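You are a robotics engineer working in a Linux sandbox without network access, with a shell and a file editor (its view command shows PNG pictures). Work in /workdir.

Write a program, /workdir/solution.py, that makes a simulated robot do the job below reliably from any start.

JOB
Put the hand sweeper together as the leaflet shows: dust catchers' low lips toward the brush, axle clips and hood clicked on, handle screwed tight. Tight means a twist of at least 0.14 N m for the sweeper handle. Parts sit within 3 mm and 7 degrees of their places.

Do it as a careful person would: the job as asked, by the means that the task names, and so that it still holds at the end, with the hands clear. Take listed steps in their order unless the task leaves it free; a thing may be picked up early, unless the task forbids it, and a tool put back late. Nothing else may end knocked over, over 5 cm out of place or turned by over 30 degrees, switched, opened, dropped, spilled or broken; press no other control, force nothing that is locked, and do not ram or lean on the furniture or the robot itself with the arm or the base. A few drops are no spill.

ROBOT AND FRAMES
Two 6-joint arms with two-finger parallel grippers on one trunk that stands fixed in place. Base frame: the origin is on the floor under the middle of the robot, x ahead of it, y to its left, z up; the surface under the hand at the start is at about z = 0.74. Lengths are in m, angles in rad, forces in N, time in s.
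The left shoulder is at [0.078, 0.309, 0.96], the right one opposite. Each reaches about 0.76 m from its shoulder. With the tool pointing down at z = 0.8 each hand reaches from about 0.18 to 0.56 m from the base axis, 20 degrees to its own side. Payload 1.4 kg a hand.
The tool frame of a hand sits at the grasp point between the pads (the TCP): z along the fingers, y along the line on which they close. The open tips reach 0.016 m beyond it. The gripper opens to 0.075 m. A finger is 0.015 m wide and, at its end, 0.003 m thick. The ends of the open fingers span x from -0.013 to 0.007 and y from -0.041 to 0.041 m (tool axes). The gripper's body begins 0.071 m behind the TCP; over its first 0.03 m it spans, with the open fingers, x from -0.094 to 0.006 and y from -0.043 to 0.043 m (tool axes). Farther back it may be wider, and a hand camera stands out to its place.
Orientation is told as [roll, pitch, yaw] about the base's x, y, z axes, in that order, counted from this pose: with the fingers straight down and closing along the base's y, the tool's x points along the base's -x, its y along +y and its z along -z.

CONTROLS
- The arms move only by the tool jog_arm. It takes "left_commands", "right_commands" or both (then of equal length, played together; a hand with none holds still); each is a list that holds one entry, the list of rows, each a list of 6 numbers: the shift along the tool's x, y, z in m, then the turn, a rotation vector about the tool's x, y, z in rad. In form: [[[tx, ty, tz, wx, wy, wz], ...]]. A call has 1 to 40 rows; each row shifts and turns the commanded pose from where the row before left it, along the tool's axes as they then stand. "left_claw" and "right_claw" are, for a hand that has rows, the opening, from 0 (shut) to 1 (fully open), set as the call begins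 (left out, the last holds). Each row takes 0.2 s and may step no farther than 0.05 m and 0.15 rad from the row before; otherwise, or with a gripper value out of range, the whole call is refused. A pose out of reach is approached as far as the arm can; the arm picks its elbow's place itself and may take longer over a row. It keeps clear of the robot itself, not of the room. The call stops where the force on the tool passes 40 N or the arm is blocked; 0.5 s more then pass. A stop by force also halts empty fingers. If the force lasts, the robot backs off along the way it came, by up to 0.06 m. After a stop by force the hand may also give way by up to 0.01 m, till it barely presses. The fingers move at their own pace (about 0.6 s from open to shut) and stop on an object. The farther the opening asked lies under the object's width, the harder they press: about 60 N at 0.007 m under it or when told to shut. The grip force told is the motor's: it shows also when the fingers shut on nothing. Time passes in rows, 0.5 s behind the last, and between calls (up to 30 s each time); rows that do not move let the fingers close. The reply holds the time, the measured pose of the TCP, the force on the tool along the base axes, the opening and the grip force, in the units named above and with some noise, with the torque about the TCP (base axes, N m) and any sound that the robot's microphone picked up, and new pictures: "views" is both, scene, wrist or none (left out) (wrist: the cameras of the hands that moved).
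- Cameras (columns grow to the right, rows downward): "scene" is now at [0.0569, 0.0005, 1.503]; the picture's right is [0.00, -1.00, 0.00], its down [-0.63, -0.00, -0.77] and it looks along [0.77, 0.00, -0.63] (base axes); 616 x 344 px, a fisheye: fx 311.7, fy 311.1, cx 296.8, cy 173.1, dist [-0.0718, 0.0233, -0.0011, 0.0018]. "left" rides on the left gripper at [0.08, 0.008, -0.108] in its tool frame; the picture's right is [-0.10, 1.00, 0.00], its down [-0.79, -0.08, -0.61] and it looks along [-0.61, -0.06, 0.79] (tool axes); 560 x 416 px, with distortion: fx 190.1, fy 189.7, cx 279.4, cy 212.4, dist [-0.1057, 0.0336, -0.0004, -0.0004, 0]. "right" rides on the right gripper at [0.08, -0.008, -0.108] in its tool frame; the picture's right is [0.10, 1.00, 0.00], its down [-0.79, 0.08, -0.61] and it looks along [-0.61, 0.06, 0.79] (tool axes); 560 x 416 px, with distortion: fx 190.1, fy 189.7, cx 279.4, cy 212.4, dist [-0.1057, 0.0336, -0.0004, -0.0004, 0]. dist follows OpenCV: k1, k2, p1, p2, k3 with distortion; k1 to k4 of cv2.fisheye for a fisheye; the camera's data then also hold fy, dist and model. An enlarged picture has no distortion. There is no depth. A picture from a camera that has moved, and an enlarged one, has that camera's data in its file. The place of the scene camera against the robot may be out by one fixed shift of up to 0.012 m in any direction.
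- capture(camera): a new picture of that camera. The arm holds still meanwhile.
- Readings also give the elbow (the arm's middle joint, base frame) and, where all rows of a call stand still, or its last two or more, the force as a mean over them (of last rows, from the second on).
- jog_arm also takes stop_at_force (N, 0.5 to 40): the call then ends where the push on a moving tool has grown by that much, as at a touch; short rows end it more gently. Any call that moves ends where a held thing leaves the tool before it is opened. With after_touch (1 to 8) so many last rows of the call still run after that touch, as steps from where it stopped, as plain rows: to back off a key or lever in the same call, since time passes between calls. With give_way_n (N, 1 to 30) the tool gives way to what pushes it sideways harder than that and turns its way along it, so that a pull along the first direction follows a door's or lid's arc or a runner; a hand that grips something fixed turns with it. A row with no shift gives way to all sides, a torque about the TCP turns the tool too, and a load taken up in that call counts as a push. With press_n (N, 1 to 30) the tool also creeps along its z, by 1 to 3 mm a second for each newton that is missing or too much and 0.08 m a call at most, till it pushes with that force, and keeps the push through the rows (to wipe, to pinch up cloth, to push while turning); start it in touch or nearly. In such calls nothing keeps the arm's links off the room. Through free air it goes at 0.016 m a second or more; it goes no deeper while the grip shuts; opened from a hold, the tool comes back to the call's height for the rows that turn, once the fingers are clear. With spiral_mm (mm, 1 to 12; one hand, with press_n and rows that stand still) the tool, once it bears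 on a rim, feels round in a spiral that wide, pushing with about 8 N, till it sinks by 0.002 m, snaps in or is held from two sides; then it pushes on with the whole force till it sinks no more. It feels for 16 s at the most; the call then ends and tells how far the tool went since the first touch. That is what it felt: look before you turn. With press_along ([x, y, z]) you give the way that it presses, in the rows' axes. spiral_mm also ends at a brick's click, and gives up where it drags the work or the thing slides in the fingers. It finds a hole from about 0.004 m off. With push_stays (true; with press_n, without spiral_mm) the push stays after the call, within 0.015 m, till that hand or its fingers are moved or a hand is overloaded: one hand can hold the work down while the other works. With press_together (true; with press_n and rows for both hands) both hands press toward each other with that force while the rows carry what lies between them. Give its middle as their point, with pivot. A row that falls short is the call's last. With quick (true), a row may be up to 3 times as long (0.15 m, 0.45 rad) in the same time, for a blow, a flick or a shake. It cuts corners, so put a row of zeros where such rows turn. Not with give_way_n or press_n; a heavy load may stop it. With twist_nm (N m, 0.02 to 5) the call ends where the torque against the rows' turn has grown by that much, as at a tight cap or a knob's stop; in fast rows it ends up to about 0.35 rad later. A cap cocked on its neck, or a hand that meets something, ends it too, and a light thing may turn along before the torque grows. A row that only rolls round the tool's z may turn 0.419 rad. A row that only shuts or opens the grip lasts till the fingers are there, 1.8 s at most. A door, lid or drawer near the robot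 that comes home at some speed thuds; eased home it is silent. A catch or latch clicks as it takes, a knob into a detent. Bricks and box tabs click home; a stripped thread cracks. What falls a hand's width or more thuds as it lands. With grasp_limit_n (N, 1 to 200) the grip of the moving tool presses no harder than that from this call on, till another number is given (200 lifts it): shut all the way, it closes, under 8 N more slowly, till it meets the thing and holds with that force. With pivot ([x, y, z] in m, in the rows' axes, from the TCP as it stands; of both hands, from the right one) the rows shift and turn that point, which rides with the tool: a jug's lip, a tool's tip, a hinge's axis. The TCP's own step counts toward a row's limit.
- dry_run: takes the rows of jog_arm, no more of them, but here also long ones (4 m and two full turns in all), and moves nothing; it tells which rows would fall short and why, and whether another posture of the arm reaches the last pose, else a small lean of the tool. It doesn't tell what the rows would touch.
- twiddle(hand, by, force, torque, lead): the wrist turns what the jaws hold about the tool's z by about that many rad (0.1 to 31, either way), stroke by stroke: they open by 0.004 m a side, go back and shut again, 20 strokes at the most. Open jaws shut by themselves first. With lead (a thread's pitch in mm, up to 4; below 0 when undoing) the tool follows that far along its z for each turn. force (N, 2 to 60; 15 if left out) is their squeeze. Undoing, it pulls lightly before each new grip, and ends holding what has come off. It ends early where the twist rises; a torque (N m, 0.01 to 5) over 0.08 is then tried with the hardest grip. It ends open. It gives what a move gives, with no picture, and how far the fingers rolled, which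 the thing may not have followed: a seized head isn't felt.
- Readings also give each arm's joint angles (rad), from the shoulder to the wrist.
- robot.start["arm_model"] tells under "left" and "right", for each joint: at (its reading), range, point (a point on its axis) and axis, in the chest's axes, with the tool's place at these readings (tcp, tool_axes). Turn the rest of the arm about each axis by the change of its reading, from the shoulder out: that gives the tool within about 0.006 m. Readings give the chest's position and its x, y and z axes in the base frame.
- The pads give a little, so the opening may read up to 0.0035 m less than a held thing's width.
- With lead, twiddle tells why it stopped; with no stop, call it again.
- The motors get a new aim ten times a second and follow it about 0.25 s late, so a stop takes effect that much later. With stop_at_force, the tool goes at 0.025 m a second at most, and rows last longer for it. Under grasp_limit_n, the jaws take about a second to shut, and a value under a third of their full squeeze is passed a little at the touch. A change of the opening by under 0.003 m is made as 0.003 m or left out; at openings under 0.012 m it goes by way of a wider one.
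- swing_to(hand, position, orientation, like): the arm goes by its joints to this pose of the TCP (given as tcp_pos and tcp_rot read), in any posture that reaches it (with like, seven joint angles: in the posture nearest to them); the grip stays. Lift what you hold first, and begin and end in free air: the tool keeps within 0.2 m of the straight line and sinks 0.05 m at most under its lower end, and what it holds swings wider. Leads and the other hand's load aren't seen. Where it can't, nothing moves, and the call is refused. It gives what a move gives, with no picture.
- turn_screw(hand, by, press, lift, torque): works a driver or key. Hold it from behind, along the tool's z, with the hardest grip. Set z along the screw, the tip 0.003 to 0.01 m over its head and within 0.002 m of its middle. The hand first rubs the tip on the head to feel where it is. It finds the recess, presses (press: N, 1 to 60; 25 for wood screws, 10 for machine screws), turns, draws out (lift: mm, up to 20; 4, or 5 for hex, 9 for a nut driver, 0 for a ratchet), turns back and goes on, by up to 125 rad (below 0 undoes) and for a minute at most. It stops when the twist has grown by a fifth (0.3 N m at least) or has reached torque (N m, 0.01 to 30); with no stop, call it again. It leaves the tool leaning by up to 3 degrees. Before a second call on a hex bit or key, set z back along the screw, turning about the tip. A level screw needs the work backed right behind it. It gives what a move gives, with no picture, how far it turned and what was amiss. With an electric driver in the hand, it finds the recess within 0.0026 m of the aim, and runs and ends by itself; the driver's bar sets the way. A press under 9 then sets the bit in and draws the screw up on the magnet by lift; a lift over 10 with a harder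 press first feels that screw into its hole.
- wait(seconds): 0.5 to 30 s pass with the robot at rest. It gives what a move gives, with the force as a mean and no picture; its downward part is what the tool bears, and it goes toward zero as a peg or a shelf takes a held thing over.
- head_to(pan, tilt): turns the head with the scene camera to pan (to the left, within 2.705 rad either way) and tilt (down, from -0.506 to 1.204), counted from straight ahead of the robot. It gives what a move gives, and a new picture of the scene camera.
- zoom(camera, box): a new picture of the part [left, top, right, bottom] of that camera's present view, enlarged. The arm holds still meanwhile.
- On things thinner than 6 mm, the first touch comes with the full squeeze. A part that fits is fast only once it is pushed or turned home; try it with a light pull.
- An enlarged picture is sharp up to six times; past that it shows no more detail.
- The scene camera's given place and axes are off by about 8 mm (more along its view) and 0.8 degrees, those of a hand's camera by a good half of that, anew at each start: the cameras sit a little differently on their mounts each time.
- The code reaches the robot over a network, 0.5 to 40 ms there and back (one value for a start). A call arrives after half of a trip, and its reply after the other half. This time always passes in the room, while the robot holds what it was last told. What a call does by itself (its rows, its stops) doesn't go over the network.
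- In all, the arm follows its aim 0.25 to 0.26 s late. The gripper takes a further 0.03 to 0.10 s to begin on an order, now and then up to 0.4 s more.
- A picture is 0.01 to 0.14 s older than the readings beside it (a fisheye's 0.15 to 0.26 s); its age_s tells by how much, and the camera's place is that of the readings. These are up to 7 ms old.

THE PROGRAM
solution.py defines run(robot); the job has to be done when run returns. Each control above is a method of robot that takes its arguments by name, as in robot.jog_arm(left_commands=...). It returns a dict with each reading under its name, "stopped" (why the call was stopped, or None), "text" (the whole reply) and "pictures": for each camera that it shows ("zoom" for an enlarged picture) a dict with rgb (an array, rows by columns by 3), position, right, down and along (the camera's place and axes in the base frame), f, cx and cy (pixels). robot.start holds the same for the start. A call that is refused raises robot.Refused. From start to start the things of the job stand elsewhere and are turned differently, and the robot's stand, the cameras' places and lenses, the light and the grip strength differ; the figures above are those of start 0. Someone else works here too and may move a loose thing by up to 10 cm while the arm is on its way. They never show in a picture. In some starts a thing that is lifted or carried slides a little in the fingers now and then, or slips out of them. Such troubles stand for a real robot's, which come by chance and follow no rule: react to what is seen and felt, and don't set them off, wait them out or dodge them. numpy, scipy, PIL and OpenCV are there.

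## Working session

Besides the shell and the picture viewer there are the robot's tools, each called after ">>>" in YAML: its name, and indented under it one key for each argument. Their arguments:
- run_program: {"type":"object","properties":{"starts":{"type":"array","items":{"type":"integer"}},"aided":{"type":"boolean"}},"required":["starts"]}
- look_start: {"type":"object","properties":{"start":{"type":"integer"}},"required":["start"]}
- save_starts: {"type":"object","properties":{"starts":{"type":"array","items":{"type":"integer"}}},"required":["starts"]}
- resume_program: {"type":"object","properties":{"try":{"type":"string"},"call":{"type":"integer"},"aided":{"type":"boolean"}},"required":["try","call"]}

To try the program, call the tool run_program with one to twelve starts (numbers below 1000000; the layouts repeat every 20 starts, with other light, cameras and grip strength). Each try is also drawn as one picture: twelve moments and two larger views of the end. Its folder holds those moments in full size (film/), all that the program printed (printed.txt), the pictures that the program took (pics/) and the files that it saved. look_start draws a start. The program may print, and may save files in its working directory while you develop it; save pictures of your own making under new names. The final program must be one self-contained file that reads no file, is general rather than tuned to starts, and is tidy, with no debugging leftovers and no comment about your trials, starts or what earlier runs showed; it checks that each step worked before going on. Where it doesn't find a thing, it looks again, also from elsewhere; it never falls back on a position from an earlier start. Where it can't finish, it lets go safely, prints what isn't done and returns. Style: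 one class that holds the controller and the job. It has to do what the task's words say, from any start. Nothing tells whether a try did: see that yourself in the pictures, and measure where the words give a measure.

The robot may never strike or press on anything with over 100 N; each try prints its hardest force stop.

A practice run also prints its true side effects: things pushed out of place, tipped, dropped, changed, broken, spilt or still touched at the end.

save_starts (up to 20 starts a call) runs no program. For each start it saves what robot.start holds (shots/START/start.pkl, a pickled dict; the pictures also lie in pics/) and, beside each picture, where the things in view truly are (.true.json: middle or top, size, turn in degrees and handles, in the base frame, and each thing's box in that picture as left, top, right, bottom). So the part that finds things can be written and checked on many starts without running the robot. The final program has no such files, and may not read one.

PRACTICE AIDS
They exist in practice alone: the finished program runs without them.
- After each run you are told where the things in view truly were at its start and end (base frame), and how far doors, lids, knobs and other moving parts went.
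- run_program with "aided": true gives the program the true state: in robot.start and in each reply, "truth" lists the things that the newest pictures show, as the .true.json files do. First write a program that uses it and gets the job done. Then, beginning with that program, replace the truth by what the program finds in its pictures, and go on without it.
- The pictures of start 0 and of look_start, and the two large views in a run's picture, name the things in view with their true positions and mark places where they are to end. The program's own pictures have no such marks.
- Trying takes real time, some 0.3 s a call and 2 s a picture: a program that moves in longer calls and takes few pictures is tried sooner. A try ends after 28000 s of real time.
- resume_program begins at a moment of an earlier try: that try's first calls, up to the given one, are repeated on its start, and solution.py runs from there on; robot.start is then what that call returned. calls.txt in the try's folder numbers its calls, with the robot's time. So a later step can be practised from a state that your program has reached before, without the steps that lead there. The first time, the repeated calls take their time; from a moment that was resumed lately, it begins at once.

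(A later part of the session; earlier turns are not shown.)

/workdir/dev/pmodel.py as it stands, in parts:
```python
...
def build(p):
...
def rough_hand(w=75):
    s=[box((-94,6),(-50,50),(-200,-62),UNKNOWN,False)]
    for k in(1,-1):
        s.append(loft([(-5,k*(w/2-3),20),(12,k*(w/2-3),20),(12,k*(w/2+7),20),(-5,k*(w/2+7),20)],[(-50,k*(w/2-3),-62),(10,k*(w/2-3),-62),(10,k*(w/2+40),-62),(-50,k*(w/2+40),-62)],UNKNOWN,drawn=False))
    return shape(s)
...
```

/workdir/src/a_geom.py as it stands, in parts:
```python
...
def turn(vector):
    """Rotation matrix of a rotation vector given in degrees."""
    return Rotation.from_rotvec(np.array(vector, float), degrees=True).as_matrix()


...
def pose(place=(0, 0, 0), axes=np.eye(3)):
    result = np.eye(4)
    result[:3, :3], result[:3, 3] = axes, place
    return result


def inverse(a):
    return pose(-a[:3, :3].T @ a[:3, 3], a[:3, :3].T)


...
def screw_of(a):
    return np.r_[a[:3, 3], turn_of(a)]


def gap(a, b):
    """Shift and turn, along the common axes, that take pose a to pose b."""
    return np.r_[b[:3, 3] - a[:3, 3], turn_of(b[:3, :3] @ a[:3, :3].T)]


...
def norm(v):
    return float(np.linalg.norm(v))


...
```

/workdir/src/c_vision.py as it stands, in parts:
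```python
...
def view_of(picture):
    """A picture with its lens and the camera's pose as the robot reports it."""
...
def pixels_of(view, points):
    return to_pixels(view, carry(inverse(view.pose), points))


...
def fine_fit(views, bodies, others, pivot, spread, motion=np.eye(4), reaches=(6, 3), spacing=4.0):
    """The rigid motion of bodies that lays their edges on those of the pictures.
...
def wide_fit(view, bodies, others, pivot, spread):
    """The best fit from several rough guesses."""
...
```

View /workdir/pics/a.png

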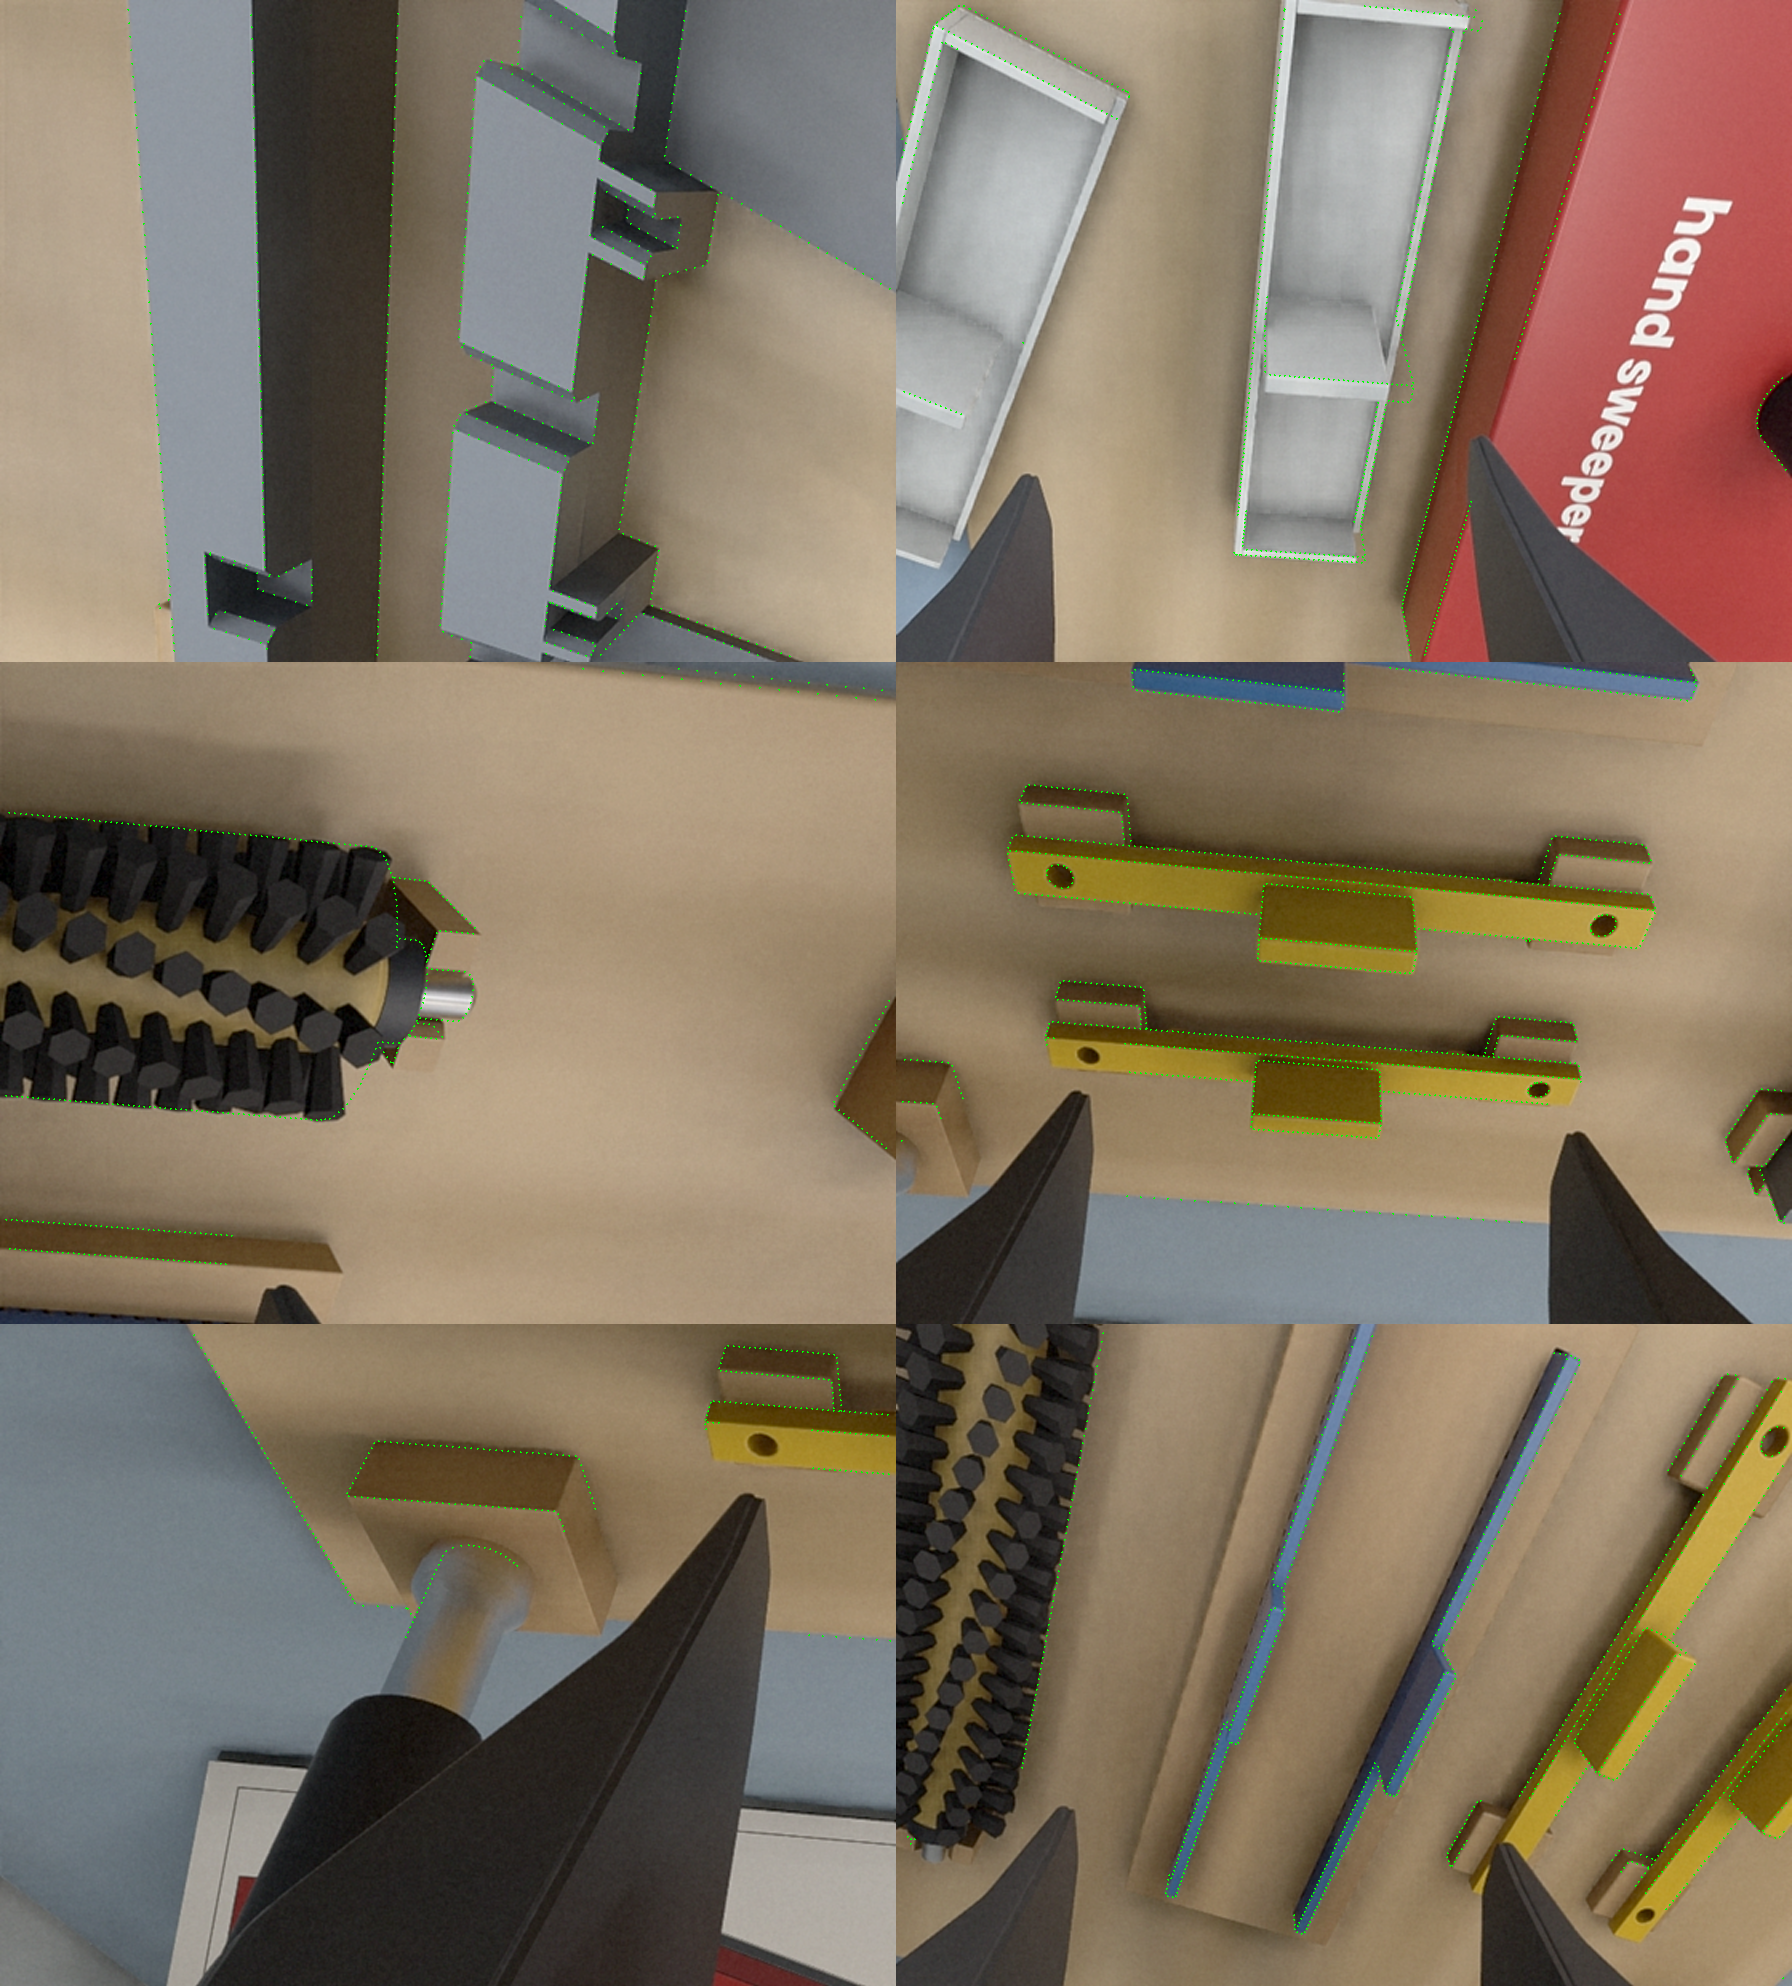

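```bash
cd /workdir && cat > dev/ctl.py <<'EOF'
import pickle
DOWN=np.diag([-1.,1,-1])
def tool(yaw,tx=0,ty=0):
    return turn([ty,-tx,0])@turn([0,0,yaw])@DOWN
def joints(hand,T):
    sg=1 if hand=='left' else -1;R=T[:3,:3]
    W=T[:3,3]-166.1*R[:,2]-44.5*R[:,0]-np.array([60,300*sg,960])
    az=math.atan2(W[1],W[0]);u=np.array([math.cos(az),math.sin(az),0]);n=np.array([-u[1],u[0],0])
    z=R[:,2];a=math.atan2(z@u,z[2])%(2*math.pi)
    side=math.asin(np.clip(z@n,-1,1))
    r=W@u-20-74*math.sin(a);hh=W[2]-74*math.cos(a)
    L=math.hypot(r,hh);l1,l2=264,252.2
    e=math.acos(np.clip((L*L-l1*l1-l2*l2)/(2*l1*l2),-1,1))
    q2=math.atan2(r,hh)-math.atan2(l2*math.sin(e),l1+l2*math.cos(e));q4=e+0.24;q5=a-q2-q4
    ax6=np.array([-math.cos(a)*u[0],-math.cos(a)*u[1],math.sin(a)])
    return np.array([az,q2,q4,q5,side,math.atan2(-R[:,1]@ax6,-R[:,0]@ax6)]),L
def forward(hand,q):
    sg=1 if hand=='left' else -1;d=np.degrees(q)
    T=pose((60,300*sg,960),turn(Z*d[0]))@pose((20,0,0),turn(Y*d[1]))@pose((0,0,264),turn(Y*(d[2]-13.751)))@pose((0,0,252.2),turn(Y*(d[3]+13.751)))
    T=T@pose((0,0,74),turn(-X*d[4]))@pose((0,0,166.1),turn(-Z*d[5]))@pose((44.5,0,0))
    return T
def tcp(s,h):
    return pose(np.array(s[h+'_tcp_pos'])*1000,Rotation.from_euler('xyz',s[h+'_tcp_rot']).as_matrix()@DOWN)
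class Dev:
    def __init__(s,robot):
        s.r=robot;s.last=robot.start;s.log=[];s.aim={h:tcp(s.last,h) for h in('left','right')}
    def state(s): return {k:v for k,v in s.last.items() if k not in('pictures',)}
    def jog(s,h,Ts,claw=None,**kw):
        for k in range(0,len(Ts),40):
            rows=[]
            for T in Ts[k:k+40]:
                x=screw_of(inverse(s.aim[h])@T);s.aim[h]=T;rows.append(list(x[:3]/1000)+list(np.radians(x[3:])))
            a={h+'_commands':[rows]}
            if claw is not None:a[h+'_claw']=claw
            s.last=s.r.jog_arm(**a,**kw)
            if s.last['stopped']:
                print('STOP',s.last['stopped']);s.aim[h]=tcp(s.last,h);break
        return s.last
    def line(s,A,B,step=30,ang=7):
        g=gap(A,B);n=max(1,int(np.ceil(max(norm(g[:3])/step,norm(g[3:])/ang))))
        return [pose(A[:3,3]+g[:3]*i/n,turn(g[3:]*i/n)@A[:3,:3]) for i in range(1,n+1)]
    def go(s,h,T,claw=None,**kw): return s.jog(h,s.line(s.aim[h],T),claw,**kw)
    def snap(s,cam,box=None,tag=''):
        r=s.r.capture(camera=cam) if box is None else s.r.zoom(camera=cam,box=[float(b) for b in box])
        pic=r['pictures'][cam if box is None else 'zoom'];s.last=r
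        s.log.append((tag,cam,pic,s.state(),dict(s.aim)));return pic
    def rec(s,tag): s.log.append((tag,None,None,s.state(),dict(s.aim)))
    def save(s,name): pickle.dump(s.log,open(name,'wb'))
EOF
cat > dev/e3.py <<'EOF'
def run(robot):
    d=Dev(robot);rng=np.random.default_rng(1)
    d.go('right',pose((280,-280,980),tool(0)))
    r=robot.head_to(pan=0.25,tilt=1.0);sv=view_of(r['pictures']['scene'])
    def zs(p,w,tag):
        u,v=pixels_of(sv,np.array([p],float))[0];d.snap('scene',[u-w/2,v-w/2,u+w/2,v+w/2],tag)
    zs((560,-70,760),103,'clips')
    T=pose((470,148,840),tool(0,10));d.go('left',T);q0=joints('left',T)[0]
    print(gap(T,forward('left',q0)))
    # steps in joint space
    for k in range(24):
        q=q0+rng.uniform(-1,1,6)*0.015
        d.jog('left',[forward('left',q)]);d.rec('step')
        if k<10:d.snap('left',[130,10,430,232],'stepcam')
    for k in range(12):
        q=q0+rng.uniform(-1,1,6)*0.015
        d.jog('left',[forward('left',q+a*np.ones(6)*np.array([1,-1,1,1,1,1])) for a in(0.014,0.014,-0.01,-0.01,0.007,0.007,-0.004,-0.004,0.002,0,0)]);d.rec('dither')
        if k<6:d.snap('left',[130,10,430,232],'dithercam')
    for k in range(12):
        d.jog('left',[forward('left',q0+0.002*(k+1))]);d.rec('ramp')
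    for k in range(12):
        d.jog('left',[forward('left',q0+0.024-0.002*(k+1))]);d.rec('rampback')
    robot.wait(seconds=5);d.jog('left',[d.aim['left']]);d.rec('wait')
    # fingers
    for h,T in(('left',pose((330,100,850),tool(0,0))),):
        d.go(h,T)
        for c in(1,0.5,0.15,0):
            d.jog(h,[T]*4,claw=c);d.snap(h,None,'fing');d.snap(h,[150,170,430,378],'fing');d.snap(h,[220,170,340,260],'fing')
    d.jog('left',[T]*4,claw=.4)
    d.go('right',pose((330,-30,850),tool(90,0)))
    for yaw in(0,-45,-90,60):
        d.go('left',pose((340,110,850),tool(yaw,0)))
        d.snap('left',None,'side');p=d.snap('right',None,'side');u,v=pixels_of(view_of(p),np.array([[340,110,880.]]))[0]
        d.snap('right',[u-80,v-60,u+80,v+60],'side');zs((340,110,900),130,'side')
    d.save('e3.pkl')
EOF
cat src/a_geom.py src/c_vision.py dev/ctl.py dev/e3.py > solution.py
python3 - <<'EOF'
exec(open('/workdir/solution.py').read())
T=pose((470,148,840),tool(20,10,5));print(gap(T,forward('left',joints('left',T)[0])))
EOF
```

```text
[ 1.51280825e-05 -5.42980868e-06  5.45372285e-05 -5.39138284e-15
 -1.20649910e-14  6.58852548e-15]
```

>>> run_program:
  starts: [0]
  aided: true

```text
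start 0: the program ran to its end; ended at 98 s after 121 calls; force stops 0; side effects: none; picture: runs/006_start0/film.png
truly, at the start (base frame, m): brush roller middle [0.352, -0.117, 0.769], turned 0.0 degrees; sweeper wheel middle [0.362, 0.238, 0.769], turned 0.0 degrees; sweeper wheel middle [0.362, 0.178, 0.769], turned 0.0 degrees; sweeper wheel middle [0.362, 0.118, 0.769], turned 0.0 degrees; sweeper wheel middle [0.362, 0.058, 0.769], turned 0.0 degrees; brush comb middle [0.417, -0.117, 0.769], turned -90.0 degrees; brush comb middle [0.457, -0.117, 0.769], turned -90.0 degrees; dust catcher middle [0.331, 0.354, 0.772], turned 84.0 degrees; dust catcher middle [0.422, 0.423, 0.772], turned -90.0 degrees; axle clip middle [0.538, -0.096, 0.753], turned -118.0 degrees; axle clip middle [0.604, -0.042, 0.753], turned 2.0 degrees; sweeper hood middle [0.544, 0.423, 0.777], turned -90.0 degrees; sweeper handle middle [0.597, -0.217, 0.82], turned -90.0 degrees; sweeper work board middle [0.472, 0.148, 0.756], turned -90.0 degrees; sweeper frame middle [0.512, 0.148, 0.766], turned -90.0 degrees
truly, at the end (base frame, m): brush roller middle [0.352, -0.117, 0.769], turned 0.0 degrees; sweeper wheel middle [0.362, 0.238, 0.769], turned 0.0 degrees; sweeper wheel middle [0.362, 0.178, 0.769], turned 0.0 degrees; sweeper wheel middle [0.362, 0.118, 0.769], turned 0.0 degrees; sweeper wheel middle [0.362, 0.058, 0.769], turned 0.0 degrees; brush comb middle [0.417, -0.117, 0.769], turned -90.0 degrees; brush comb middle [0.457, -0.117, 0.769], turned -90.0 degrees; dust catcher middle [0.331, 0.354, 0.772], turned 84.0 degrees; dust catcher middle [0.422, 0.423, 0.772], turned -90.0 degrees; axle clip middle [0.538, -0.096, 0.753], turned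 -118.0 degrees; axle clip middle [0.604, -0.042, 0.753], turned 2.0 degrees; sweeper hood middle [0.544, 0.423, 0.777], turned -90.0 degrees; sweeper handle middle [0.597, -0.217, 0.82], turned -90.0 degrees; sweeper work board middle [0.472, 0.148, 0.756], turned -90.0 degrees; sweeper frame middle [0.512, 0.148, 0.766], turned -90.0 degrees; hand sweeper leaflet middle [0.777, -0.131, 0.873], turned -82.0 degrees
[ 1.51327278e-05 -5.41241775e-06  5.45376683e-05 -1.85205866e-15
 -4.73459219e-15  6.77059088e-15]
```

```bash
cd /workdir && cat > dev/env.py <<'EOF'
import pickle,time,sys,json,os
import numpy as np
for f in('src/a_geom.py','src/c_vision.py','dev/pmodel.py','dev/ctl.py'):exec(open('/workdir/'+f).read())
np.set_printoptions(precision=2,suppress=True,linewidth=190)
EOF
cat > /tmp/t.py <<'EOF'
exec(open('dev/env.py').read())
L=pickle.load(open('runs/006_start0/e3.pkl','rb'))
B=build(json.load(open('dev/P2.json')))[:9];O=pose((-472,-148,-749));H=rough_hand()
prev=None;E=None
for i,(tag,cam,pic,s,aim) in enumerate(L):
    if pic is None:
        T=tcp(s,'left');q=joints('left',T)[0];qa=joints('left',aim['left'])[0]
        print(tag,'mrad err',(q-qa)*1000,'dcmd',(qa-prev[0])*1000 if prev else '','dq',(q-prev[1])*1000 if prev else '',gap(aim['left'],T)[:3]);prev=(qa,q)
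    elif tag.endswith('cam'):
        v=view_of(pic);v.pose=O@v.told if E is None else E@v.told;v.hidden_by=[(H,v.pose@inverse(v.told)@tcp(s,'left'))]
        r=wide_fit(v,B,[],v.pose,np.array([8,8,8,2.5,2.5,2.5])) if E is None else fine_fit([v],B,[],v.pose,np.array([8,8,8,2.5,2.5,2.5]))
        v.pose=inverse(r.motion)@v.pose;E=v.pose@inverse(v.told)
        T=tcp(s,'left');print('      cam',round(r.share,2),gap(O@T,E@T))
    else:
        cv2.imwrite(f'pics/o/{i:03d}.png',pic['rgb'][:,:,::-1]);print(i,tag,cam,s['left_gripper_width'])
EOF
rm pics/o/*; python3 /tmp/t.py
```

```text
Traceback (most recent call last):
  File "/tmp/t.py", line 15, in <module>
    cv2.imwrite(f'pics/o/{i:03d}.png',pic['rgb'][:,:,::-1]);print(i,tag,cam,s['left_gripper_width'])
                                                                            ~^^^^^^^^^^^^^^^^^^^^^^
KeyError: 'left_gripper_width'
```

```bash
cd /workdir && sed -i "s/;s.last=r$//" dev/ctl.py && sed -i "s/^for i,(tag,cam,pic,s,aim) in enumerate(L):/S={'left_gripper_width':0}\nfor i,(tag,cam,pic,s,aim) in enumerate(L):\n    S.update(s);s=S/" /tmp/t.py && python3 /tmp/t.py; python3 -c "
import pickle
L=pickle.load(open('runs/006_start0/e3.pkl','rb'))
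print(L[0][3]);print([t[3] for t in L if t[0]=='fing'][0])"
```

```text
0 clips scene 0
step mrad err [  2.1  -14.2   10.93  -4.78  -2.79  -4.58] dcmd  dq  [-0.37  0.81  3.3 ]
      cam 0.88 [ 1.    4.03 -1.53  1.25  2.48  4.32]
step mrad err [-2.73  2.67 -2.65 13.82 -7.63 -4.29] dcmd [  9.48 -16.24  12.16 -27.63  13.25   3.44] dq [ 4.65  0.64 -1.41 -9.04  8.41  3.74] [-3.53 -1.2  -0.45]
      cam 0.92 [ 0.08  2.26 -1.91  1.17  2.52  4.04]
step mrad err [ 5.76 -8.6   5.97 -1.96  3.14  0.11] dcmd [-14.94  11.38  -7.39  12.78 -18.58  -4.05] dq [-6.45  0.1   1.23 -3.   -7.81  0.35] [0.73 2.97 2.14]
      cam 0.92 [ 1.32  4.92 -1.63  1.37  2.45  4.42]
step mrad err [ 3.1   7.73 -1.82 -1.02 -4.72 -4.85] dcmd [ -3.79 -15.78  13.42  -5.19  10.53  17.33] dq [-6.45  0.55  5.63 -4.26  2.67 12.37] [ 0.11  0.78 -2.76]
      cam 0.92 [ 0.83  4.62 -2.49  1.26  2.56  4.32]
step mrad err [-6.6  -7.2   1.38  3.42  2.63 -5.53] dcmd [22.75 13.87 -6.27 -0.11 -9.74 -0.32] dq [13.04 -1.05 -3.08  4.34 -2.39 -1.01] [-1.22 -1.93  2.66]
      cam 0.92 [ 0.54  2.19 -1.63  1.35  2.41  4.03]
step mrad err [ 1.65 10.21 -3.68  2.69 -7.56 -4.21] dcmd [-13.37 -18.27   2.47  14.99  13.57  -1.58] dq [-5.12 -0.87 -2.59 14.27  3.38 -0.25] [-0.84 -0.09 -3.31]
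      cam 0.9 [ 0.9   3.73 -2.05  1.26  2.49  4.24]
step mrad err [ 4.53 -0.88  0.44  9.73 -5.64 -3.65] dcmd [-14.29  12.38  -4.92 -21.43   0.85  -1.94] dq [-11.42   1.3   -0.81 -14.39   2.78  -1.39] [-1.88  1.98  0.29]
      cam 0.91 [ 1.02  5.03 -2.18  1.21  2.6   4.41]
step mrad err [-7.18  6.29 -9.44 -0.82 -0.84 -0.36] dcmd [16.6  -8.05 11.42 13.41 -3.91 -2.99] dq [ 4.9  -0.89  1.54  2.86  0.88  0.31] [ 1.15 -3.87 -0.35]
      cam 0.91 [ 0.22  2.25 -2.06  1.29  2.46  4.05]
step mrad err [ 1.76 -9.08 -4.92 -0.06  4.91 -1.81] dcmd [-13.35  16.79  -4.7    8.33  -9.58   1.48] dq [-4.42  1.42 -0.18  9.09 -3.82  0.03] [3.09 0.63 4.88]
      cam 0.9 [ 0.99  4.23 -1.7   1.44  2.39  4.31]
step mrad err [ 1.49 11.6  -3.93 -4.28 -8.08  2.3 ] dcmd [  1.3  -22.14   5.16   2.23  20.55  -9.91] dq [ 1.04 -1.46  6.14 -2.    7.55 -5.8 ] [ 0.61 -1.07 -3.85]
      cam 0.89 [ 0.73  3.16 -2.37  1.29  2.47  4.25]
step mrad err [ 0.24 13.25  0.89  2.42 -5.6   3.86] dcmd [ 2.48 -2.23 -6.29 -4.24 -1.23 -5.7 ] dq [ 1.23 -0.59 -1.47  2.46  1.25 -4.15] [-2.57 -0.12 -5.68]
step mrad err [ 0.48 -4.08 -4.02 -1.14  8.79 -2.35] dcmd [ -1.76  18.97   4.78   7.31 -20.55   6.01] dq [-1.52  1.65 -0.12  3.75 -6.15 -0.2 ] [2.52 0.96 2.56]
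step mrad err [-6.06  1.25  4.88  2.98 -2.34 -6.74] dcmd [ 20.38  -6.5   -6.47 -28.18  15.69  13.11] dq [ 13.85  -1.18   2.43 -24.05   4.56   8.72] [-3.32 -1.78 -1.69]
step mrad err [ -1.87 -11.41   2.33   0.38  -6.49   5.76] dcmd [ -2.04  13.88   2.13   6.63   2.85 -21.22] dq [ 2.15  1.23 -0.42  4.03 -1.3  -8.72] [-0.09 -2.23  4.22]
step mrad err [-2.4  11.1  -3.4   2.24  4.31  1.81] dcmd [  0.13 -24.68   4.95  -2.43 -11.8    3.15] dq [-0.4  -2.18 -0.78 -0.57 -1.   -0.8 ] [-0.86 -0.13 -3.83]
step mrad err [-0.64  7.68 11.44  0.56  7.19 -1.16] dcmd [ -4.2    3.48 -12.88  -4.76  -3.38   3.13] dq [-2.43  0.06  1.96 -6.44 -0.5   0.16] [-4.07  2.46 -6.07]
step mrad err [  5.86  -4.14  10.02 -10.45  -1.84  -0.78] dcmd [-17.56  13.64  -0.47  21.58  11.74   0.3 ] dq [-11.07   1.81  -1.89  10.58   2.71   0.69] [ 0.69  2.18 -0.69]
step mrad err [-8.31 -3.25 -3.47  4.74  0.67  3.86] dcmd [ 22.84  -0.03  12.9  -11.5   -3.31  -7.05] dq [ 8.67  0.86 -0.59  3.69 -0.79 -2.41] [-0.87 -3.58  2.19]
step mrad err [-5.01  7.25  2.3  10.7   5.4  -4.28] dcmd [  3.86 -11.67 -16.6   -8.06  -8.58  17.  ] dq [  7.16  -1.16 -10.83  -2.1   -3.84   8.86] [-4.41  0.32 -3.68]
step mrad err [ 2.13  7.97  2.62 -2.13 -7.37 -0.25] dcmd [-8.95 -3.44  3.58 10.43 12.22 -9.22] dq [-1.81 -2.72  3.89 -2.4  -0.56 -5.18] [-1.25  0.14 -3.94]
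step mrad err [  2.37 -11.13  -5.52  -1.38  -2.52   0.75] dcmd [-3.34 21.33 10.51 -1.68 -6.5  -2.65] dq [-3.09  2.23  2.37 -0.93 -1.64 -1.65] [ 3.48 -0.61  5.96]
step mrad err [ 2.44  7.94  6.13  6.75  3.59 -2.04] dcmd [-14.3  -19.09 -13.28  -1.53  -4.06   6.27] dq [-14.24  -0.02  -1.63   6.6    2.05   3.48] [-3.63  3.21 -4.85]
step mrad err [-7.43 -8.31 -7.71 -3.09 -3.6  -5.03] dcmd [25.86 17.14 15.22 13.35  8.52 10.23] dq [15.99  0.89  1.38  3.51  1.33  7.24] [ 2.7  -4.76  5.26]
step mrad err [-2.05 -0.93 13.12  3.86  6.54  5.64] dcmd [ -8.46  -8.23 -21.42  -8.12 -11.52 -23.55] dq [ -3.08  -0.85  -0.59  -1.17  -1.39 -12.88] [-4.61  1.57 -2.81]
dither mrad err [ 1.36 -4.37  1.02 -0.91  0.29 -0.49] dcmd [-5.51  8.54  6.54  8.41  9.38  0.49] dq [-2.1   5.1  -5.56  3.64  3.14 -5.64] [0.63 0.48 1.57]
      cam 0.89 [ 0.68  3.74 -1.71  1.31  2.46  4.28]
dither mrad err [ 2.71  3.92 -1.   -1.53 -0.58 -2.56] dcmd [ 13.77 -11.5    0.01   2.35 -12.04  17.54] dq [ 15.12  -3.21  -2.02   1.73 -12.91  15.47] [ 0.58  1.07 -1.4 ]
      cam 0.9 [ 0.73  3.43 -1.72  1.29  2.52  4.25]
dither mrad err [-1.91  5.82 -0.45  1.61  0.56  0.18] dcmd [-23.31  -0.27  -1.9   -0.17   7.97   7.23] dq [-27.94   1.62  -1.35   2.97   9.11   9.97] [-1.15 -0.38 -2.32]
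      cam 0.91 [ 0.59  3.08 -2.19  1.32  2.48  4.12]
dither mrad err [ 1.08 -2.33  4.13 -1.64  1.16  0.77] dcmd [ 13.12   9.03   8.69 -15.97   0.16  -1.01] dq [ 16.12   0.89  13.28 -19.21   0.77  -0.42] [-0.36  0.8  -0.03]
      cam 0.93 [ 0.56  3.9  -2.02  1.31  2.48  4.31]
dither mrad err [ 1.24 -4.67 -1.16  6.82 -2.5  -1.56] dcmd [-12.72   8.84   7.1    1.52   7.38 -16.8 ] dq [-12.57   6.5    1.81   9.99   3.72 -19.13] [-0.62  0.42  2.26]
      cam 0.9 [ 0.46  3.32 -1.38  1.36  2.41  4.17]
dither mrad err [ 1.    6.89  2.11  1.62  0.46 -2.08] dcmd [  5.41 -14.53 -22.25   4.01   9.9   -2.87] dq [  5.17  -2.97 -18.98  -1.19  12.86  -3.39] [-1.58  1.21 -3.41]
      cam 0.93 [ 0.51  3.33 -2.49  1.28  2.44  4.2 ]
dither mrad err [ 0.58  4.52 -0.7   1.19  1.72  1.33] dcmd [ 11.    -1.83   5.78  12.34 -28.64   0.54] dq [ 10.58  -4.21   2.97  11.92 -27.38   3.96] [-0.39  0.65 -1.72]
dither mrad err [ 0.19  5.69  2.85 -0.23  0.94 -0.24] dcmd [ 7.52 -5.42 19.19 -8.98 23.68  9.8 ] dq [  7.13  -4.24  22.74 -10.41  22.9    8.23] [-1.38  0.73 -3.03]
dither mrad err [-1.51 -5.68  4.29  0.9   2.31 -1.16] dcmd [-19.09  14.96 -24.68  -4.77 -13.03  -4.6 ] dq [-20.79   3.59 -23.23  -3.63 -11.65  -5.52] [-0.94  0.09  1.34]
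dither mrad err [ 2.74  7.43  2.01 -0.47 -0.76 -1.79] dcmd [ -7.05 -16.15  16.07  -1.77  12.59   3.84] dq [-2.8  -3.04 13.79 -3.14  9.52  3.22] [-0.93  1.57 -3.59]
dither mrad err [ 1.42 -6.24  1.39  4.36 -0.87 -2.44] dcmd [ 22.01  15.3    1.19  -3.    -0.27 -10.62] dq [ 20.68   1.62   0.57   1.82  -0.38 -11.27] [-0.54  0.8   2.29]
dither mrad err [ 1.12 -8.21  5.35 -3.46  0.5  -2.77] dcmd [-23.58   6.92  -1.85  14.59  -7.61  10.81] dq [-23.88   4.95   2.11   6.77  -6.23  10.49] [0.36 0.6  2.12]
ramp mrad err [-2.78  1.75  5.38  1.31 -1.82 -1.41] dcmd [ 14.74 -11.89   0.8   -6.22   1.12  -1.35] dq [10.85 -1.93  0.83 -1.45 -1.2   0.01] [-2.63 -0.6  -1.98]
ramp mrad err [-2.83  0.87  3.07 -0.89 -2.07 -4.3 ] dcmd [2. 2. 2. 2. 2. 2.] dq [ 1.94  1.12 -0.31 -0.2   1.75 -0.89] [-1.36 -1.   -1.08]
ramp mrad err [-2.88 -2.51  4.29 -4.61 -3.77 -4.28] dcmd [2. 2. 2. 2. 2. 2.] dq [ 1.96 -1.38  3.22 -1.72  0.3   2.02] [-0.57 -1.6   0.02]
ramp mrad err [-4.45 -4.17  1.68 -5.7  -3.95 -6.66] dcmd [2. 2. 2. 2. 2. 2.] dq [ 0.43  0.34 -0.61  0.91  1.82 -0.38] [ 0.42 -2.59  1.31]
ramp mrad err [-3.25 -4.45 -1.52 -2.59 -5.19 -4.61] dcmd [2. 2. 2. 2. 2. 2.] dq [ 3.2   1.72 -1.2   5.11  0.76  4.05] [ 0.82 -2.48  2.19]
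ramp mrad err [-3.78 -6.18 -0.46 -0.73 -4.84 -8.67] dcmd [2. 2. 2. 2. 2. 2.] dq [ 1.47  0.27  3.06  3.86  2.35 -2.06] [ 0.23 -2.27  2.66]
ramp mrad err [-2.53 -8.17 -2.48 -3.15 -8.21 -6.98] dcmd [2. 2. 2. 2. 2. 2.] dq [ 3.25  0.01 -0.02 -0.42 -1.37  3.68] [ 1.64 -2.85  3.92]
ramp mrad err [-4.23 -9.59 -3.42 -5.11 -5.55 -9.16] dcmd [2. 2. 2. 2. 2. 2.] dq [ 0.3   0.58  1.06  0.04  4.66 -0.18] [ 2.47 -3.34  4.67]
ramp mrad err [ -3.13 -11.94  -4.52  -0.12  -7.55  -6.93] dcmd [2. 2. 2. 2. 2. 2.] dq [ 3.1  -0.35  0.91  6.99  0.01  4.24] [ 2.   -3.11  5.91]
ramp mrad err [ -3.29 -14.6    4.9   -7.27  -8.66 -10.48] dcmd [2. 2. 2. 2. 2. 2.] dq [ 1.84 -0.66 11.42 -5.14  0.88 -1.55] [ 1.05 -2.89  4.74]
ramp mrad err [ -4.14 -16.49   2.6   -9.16  -5.51  -6.64] dcmd [2. 2. 2. 2. 2. 2.] dq [ 1.15  0.11 -0.3   0.1   5.15  5.83] [ 2.49 -3.36  5.97]
ramp mrad err [ -3.17 -13.13  -1.13  -5.21  -7.7   -7.16] dcmd [2. 2. 2. 2. 2. 2.] dq [ 2.96  5.36 -1.73  5.96 -0.19  1.48] [ 2.35 -3.24  5.48]
rampback mrad err [ 0.14 -9.92  1.92 -1.81 -7.24 -6.32] dcmd [-2. -2. -2. -2. -2. -2.] dq [ 1.31  1.21  1.06  1.39 -1.53 -1.15] [ 0.69 -1.16  3.57]
rampback mrad err [ 0.29 -8.16  3.88  0.21 -3.03 -4.45] dcmd [-2. -2. -2. -2. -2. -2.] dq [-1.85 -0.24 -0.05  0.03  2.21 -0.13] [-0.35 -0.09  2.44]
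rampback mrad err [ 1.51 -5.66  3.75  3.9  -0.94 -1.67] dcmd [-2. -2. -2. -2. -2. -2.] dq [-0.78  0.5  -2.13  1.69  0.08  0.77] [-1.2   0.99  1.51]
rampback mrad err [ 3.47 -4.03  6.07  0.22 -0.02  0.09] dcmd [-2. -2. -2. -2. -2. -2.] dq [-0.04 -0.37  0.32 -5.68 -1.07 -0.23] [-0.93  1.86  0.27]
rampback mrad err [ 2.37 -1.66  6.29 -1.91  1.62 -0.06] dcmd [-2. -2. -2. -2. -2. -2.] dq [-3.1   0.37 -1.78 -4.13 -0.37 -2.15] [-0.86  1.65 -0.78]
rampback mrad err [ 3.45 -1.02  9.83 -0.03  3.73  2.86] dcmd [-2. -2. -2. -2. -2. -2.] dq [-0.92 -1.36  1.54 -0.11  0.11  0.92] [-2.17  2.83 -1.84]
rampback mrad err [ 5.18  1.69 10.12  2.05  6.1   5.09] dcmd [-2. -2. -2. -2. -2. -2.] dq [-0.27  0.71 -1.71  0.08  0.38  0.22] [-2.68  4.12 -3.01]
rampback mrad err [ 5.88  2.37 11.77  0.77  3.74  1.16] dcmd [-2. -2. -2. -2. -2. -2.] dq [-1.3  -1.32 -0.35 -3.28 -4.37 -5.92] [-2.98  4.31 -3.69]
rampback mrad err [ 5.48  4.9   6.56 -1.17  5.71  4.99] dcmd [-2. -2. -2. -2. -2. -2.] dq [-2.39  0.53 -7.21 -3.94 -0.03  1.83] [-1.17  3.7  -3.58]
rampback mrad err [ 5.75  7.01  8.    0.7   3.56 -0.24] dcmd [-2. -2. -2. -2. -2. -2.] dq [-1.74  0.12 -0.56 -0.13 -4.15 -7.24] [-2.36  4.1  -4.78]
rampback mrad err [5.19 8.14 8.08 2.36 5.7  2.15] dcmd [-2. -2. -2. -2. -2. -2.] dq [-2.56 -0.87 -1.92 -0.34  0.14  0.39] [-2.83  4.3  -5.28]
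rampback mrad err [ 4.92 10.83  8.92  5.8   7.65 -0.48] dcmd [-2. -2. -2. -2. -2. -2.] dq [-2.27  0.69 -1.16  1.44 -0.05 -4.63] [-4.1  5.1 -6.6]
wait mrad err [ 3.63 10.79  7.27  5.56  8.22 -1.27] dcmd [0. 0. 0. 0. 0. 0.] dq [-1.3  -0.05 -1.65 -0.24  0.56 -0.79] [-3.7  4.5 -6.2]
78 fing left 0.0749
79 fing left 0.0749
80 fing left 0.0749
81 fing left 0.0749
82 fing left 0.0749
83 fing left 0.0749
84 fing left 0.0749
85 fing left 0.0749
86 fing left 0.0749
87 fing left 0.0749
88 fing left 0.0749
89 fing left 0.0749
90 side left 0.0749
91 side right 0.0749
92 side right 0.0749
93 side scene 0.0749
94 side left 0.0749
95 side right 0.0749
96 side right 0.0749
97 side scene 0.0749
98 side left 0.0749
99 side right 0.0749
100 side right 0.0749
101 side scene 0.0749
102 side left 0.0749
103 side right 0.0749
104 side right 0.0749
105 side scene 0.0749
{'stopped': None, 'text': '5.37 times; it has an f, cx and cy of its own', '5.37 times; it has an f, cx and cy of its own': '', 'truth': [{'name': 'brush roller', 'centre': [0.352, -0.117, 0.769], 'size': [0.037, 0.037, 0.169], 'yaw': 0.0, 'tilt': 90, 'foot_top_z': [0.748, 0.791]}, {'name': 'sweeper wheel', 'centre': [0.362, 0.238, 0.769], 'size': [0.04, 0.04, 0.024], 'yaw': 0.0, 'tilt': 90, 'foot_top_z': [0.747, 0.792]}, {'name': 'sweeper wheel', 'centre': [0.362, 0.178, 0.769], 'size': [0.04, 0.04, 0.024], 'yaw': 0.0, 'tilt': 90, 'foot_top_z': [0.747, 0.792]}, {'name': 'sweeper wheel', 'centre': [0.362, 0.118, 0.769], 'size': [0.04, 0.04, 0.024], 'yaw': 0.0, 'tilt': 90, 'foot_top_z': [0.747, 0.792]}, {'name': 'sweeper wheel', 'centre': [0.362, 0.058, 0.769], 'size': [0.04, 0.04, 0.024], 'yaw': 0.0, 'tilt': 90, 'foot_top_z': [0.747, 0.792]}, {'name': 'brush comb', 'centre': [0.417, -0.117, 0.769], 'size': [0.151, 0.003, 0.036],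 'yaw': -90.0, 'tilt': 0, 'foot_top_z': [0.751, 0.787]}, {'name': 'brush comb', 'centre': [0.457, -0.117, 0.769], 'size': [0.151, 0.003, 0.036], 'yaw': -90.0, 'tilt': 0, 'foot_top_z': [0.751, 0.787]}, {'name': 'dust catcher', 'centre': [0.331, 0.354, 0.772], 'size': [0.15, 0.041, 0.046], 'yaw': 84.0, 'tilt': 0, 'foot_top_z': [0.749, 0.795]}, {'name': 'dust catcher', 'centre': [0.422, 0.423, 0.772], 'size': [0.15, 0.041, 0.046], 'yaw': -90.0, 'tilt': 0, 'foot_top_z': [0.749, 0.795]}, {'name': 'axle clip', 'centre': [0.538, -0.096, 0.753], 'size': [0.01, 0.136, 0.028], 'yaw': -118.0, 'tilt': 96, 'foot_top_z': [0.747, 0.76]}, {'name': 'axle clip', 'centre': [0.604, -0.042, 0.753], 'size': [0.01, 0.136, 0.028], 'yaw': 2.0, 'tilt': 96, 'foot_top_z': [0.747, 0.76]}, {'name': 'sweeper hood', 'centre': [0.544, 0.423, 0.777], 'size': [0.227, 0.159, 0.056], 'yaw': -90.0, 'tilt': 0, 'foot_top_z': [0.749, 0.805]}, {'name': 'sweeper handle', 'centre': [0.597, -0.217, 0.82], 'size': [0.027, 0.027, 0.134], 'yaw': -90.0, 'tilt': 0, 'foot_top_z': [0.753, 0.887]}, {'name': 'sweeper work board', 'centre': [0.472, 0.148, 0.756], 'size': [0.82, 0.32, 0.032], 'yaw': -90.0, 'tilt': 0, 'foot_top_z': [0.74, 0.771]}, {'name': 'sweeper frame', 'centre': [0.512, 0.148, 0.766], 'size': [0.22, 0.152, 0.034], 'yaw': -90.0, 'tilt': 0, 'foot_top_z': [0.749, 0.783]}]}
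{'stopped': None, 'text': 'taken', 'taken': '', 'truth': [{'name': 'brush roller', 'centre': [0.352, -0.117, 0.769], 'size': [0.037, 0.037, 0.169], 'yaw': 0.0, 'tilt': 90, 'foot_top_z': [0.748, 0.791]}, {'name': 'sweeper wheel', 'centre': [0.362, 0.238, 0.769], 'size': [0.04, 0.04, 0.024], 'yaw': 0.0, 'tilt': 90, 'foot_top_z': [0.747, 0.792]}, {'name': 'sweeper wheel', 'centre': [0.362, 0.178, 0.769], 'size': [0.04, 0.04, 0.024], 'yaw': 0.0, 'tilt': 90, 'foot_top_z': [0.747, 0.792]}, {'name': 'sweeper wheel', 'centre': [0.362, 0.118, 0.769], 'size': [0.04, 0.04, 0.024], 'yaw': 0.0, 'tilt': 90, 'foot_top_z': [0.747, 0.792]}, {'name': 'sweeper wheel', 'centre': [0.362, 0.058, 0.769], 'size': [0.04, 0.04, 0.024], 'yaw': 0.0, 'tilt': 90, 'foot_top_z': [0.747, 0.792]}, {'name': 'brush comb', 'centre': [0.417, -0.117, 0.769], 'size': [0.151, 0.003, 0.036], 'yaw': -90.0, 'tilt': 0, 'foot_top_z': [0.751, 0.787]}, {'name': 'brush comb', 'centre': [0.457, -0.117, 0.769], 'size': [0.151, 0.003, 0.036], 'yaw': -90.0, 'tilt': 0, 'foot_top_z': [0.751, 0.787]}, {'name': 'dust catcher', 'centre': [0.331, 0.354, 0.772], 'size': [0.15, 0.041, 0.046], 'yaw': 84.0, 'tilt': 0, 'foot_top_z': [0.749, 0.795]}, {'name': 'dust catcher', 'centre': [0.422, 0.423, 0.772], 'size': [0.15, 0.041, 0.046], 'yaw': -90.0, 'tilt': 0, 'foot_top_z': [0.749, 0.795]}, {'name': 'axle clip', 'centre': [0.538, -0.096, 0.753], 'size': [0.01, 0.136, 0.028], 'yaw': -118.0, 'tilt': 96, 'foot_top_z': [0.747, 0.76]}, {'name': 'axle clip', 'centre': [0.604, -0.042, 0.753], 'size': [0.01, 0.136, 0.028], 'yaw': 2.0, 'tilt': 96, 'foot_top_z': [0.747, 0.76]}, {'name': 'sweeper hood', 'centre': [0.544, 0.423, 0.777], 'size': [0.227, 0.159, 0.056], 'yaw': -90.0, 'tilt': 0, 'foot_top_z': [0.749, 0.805]}, {'name': 'sweeper handle',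 'centre': [0.597, -0.217, 0.82], 'size': [0.027, 0.027, 0.134], 'yaw': -90.0, 'tilt': 0, 'foot_top_z': [0.753, 0.887]}, {'name': 'sweeper work board', 'centre': [0.472, 0.148, 0.756], 'size': [0.82, 0.32, 0.032], 'yaw': -90.0, 'tilt': 0, 'foot_top_z': [0.74, 0.771]}, {'name': 'sweeper frame', 'centre': [0.512, 0.148, 0.766], 'size': [0.22, 0.152, 0.034], 'yaw': -90.0, 'tilt': 0, 'foot_top_z': [0.749, 0.783]}]}
```

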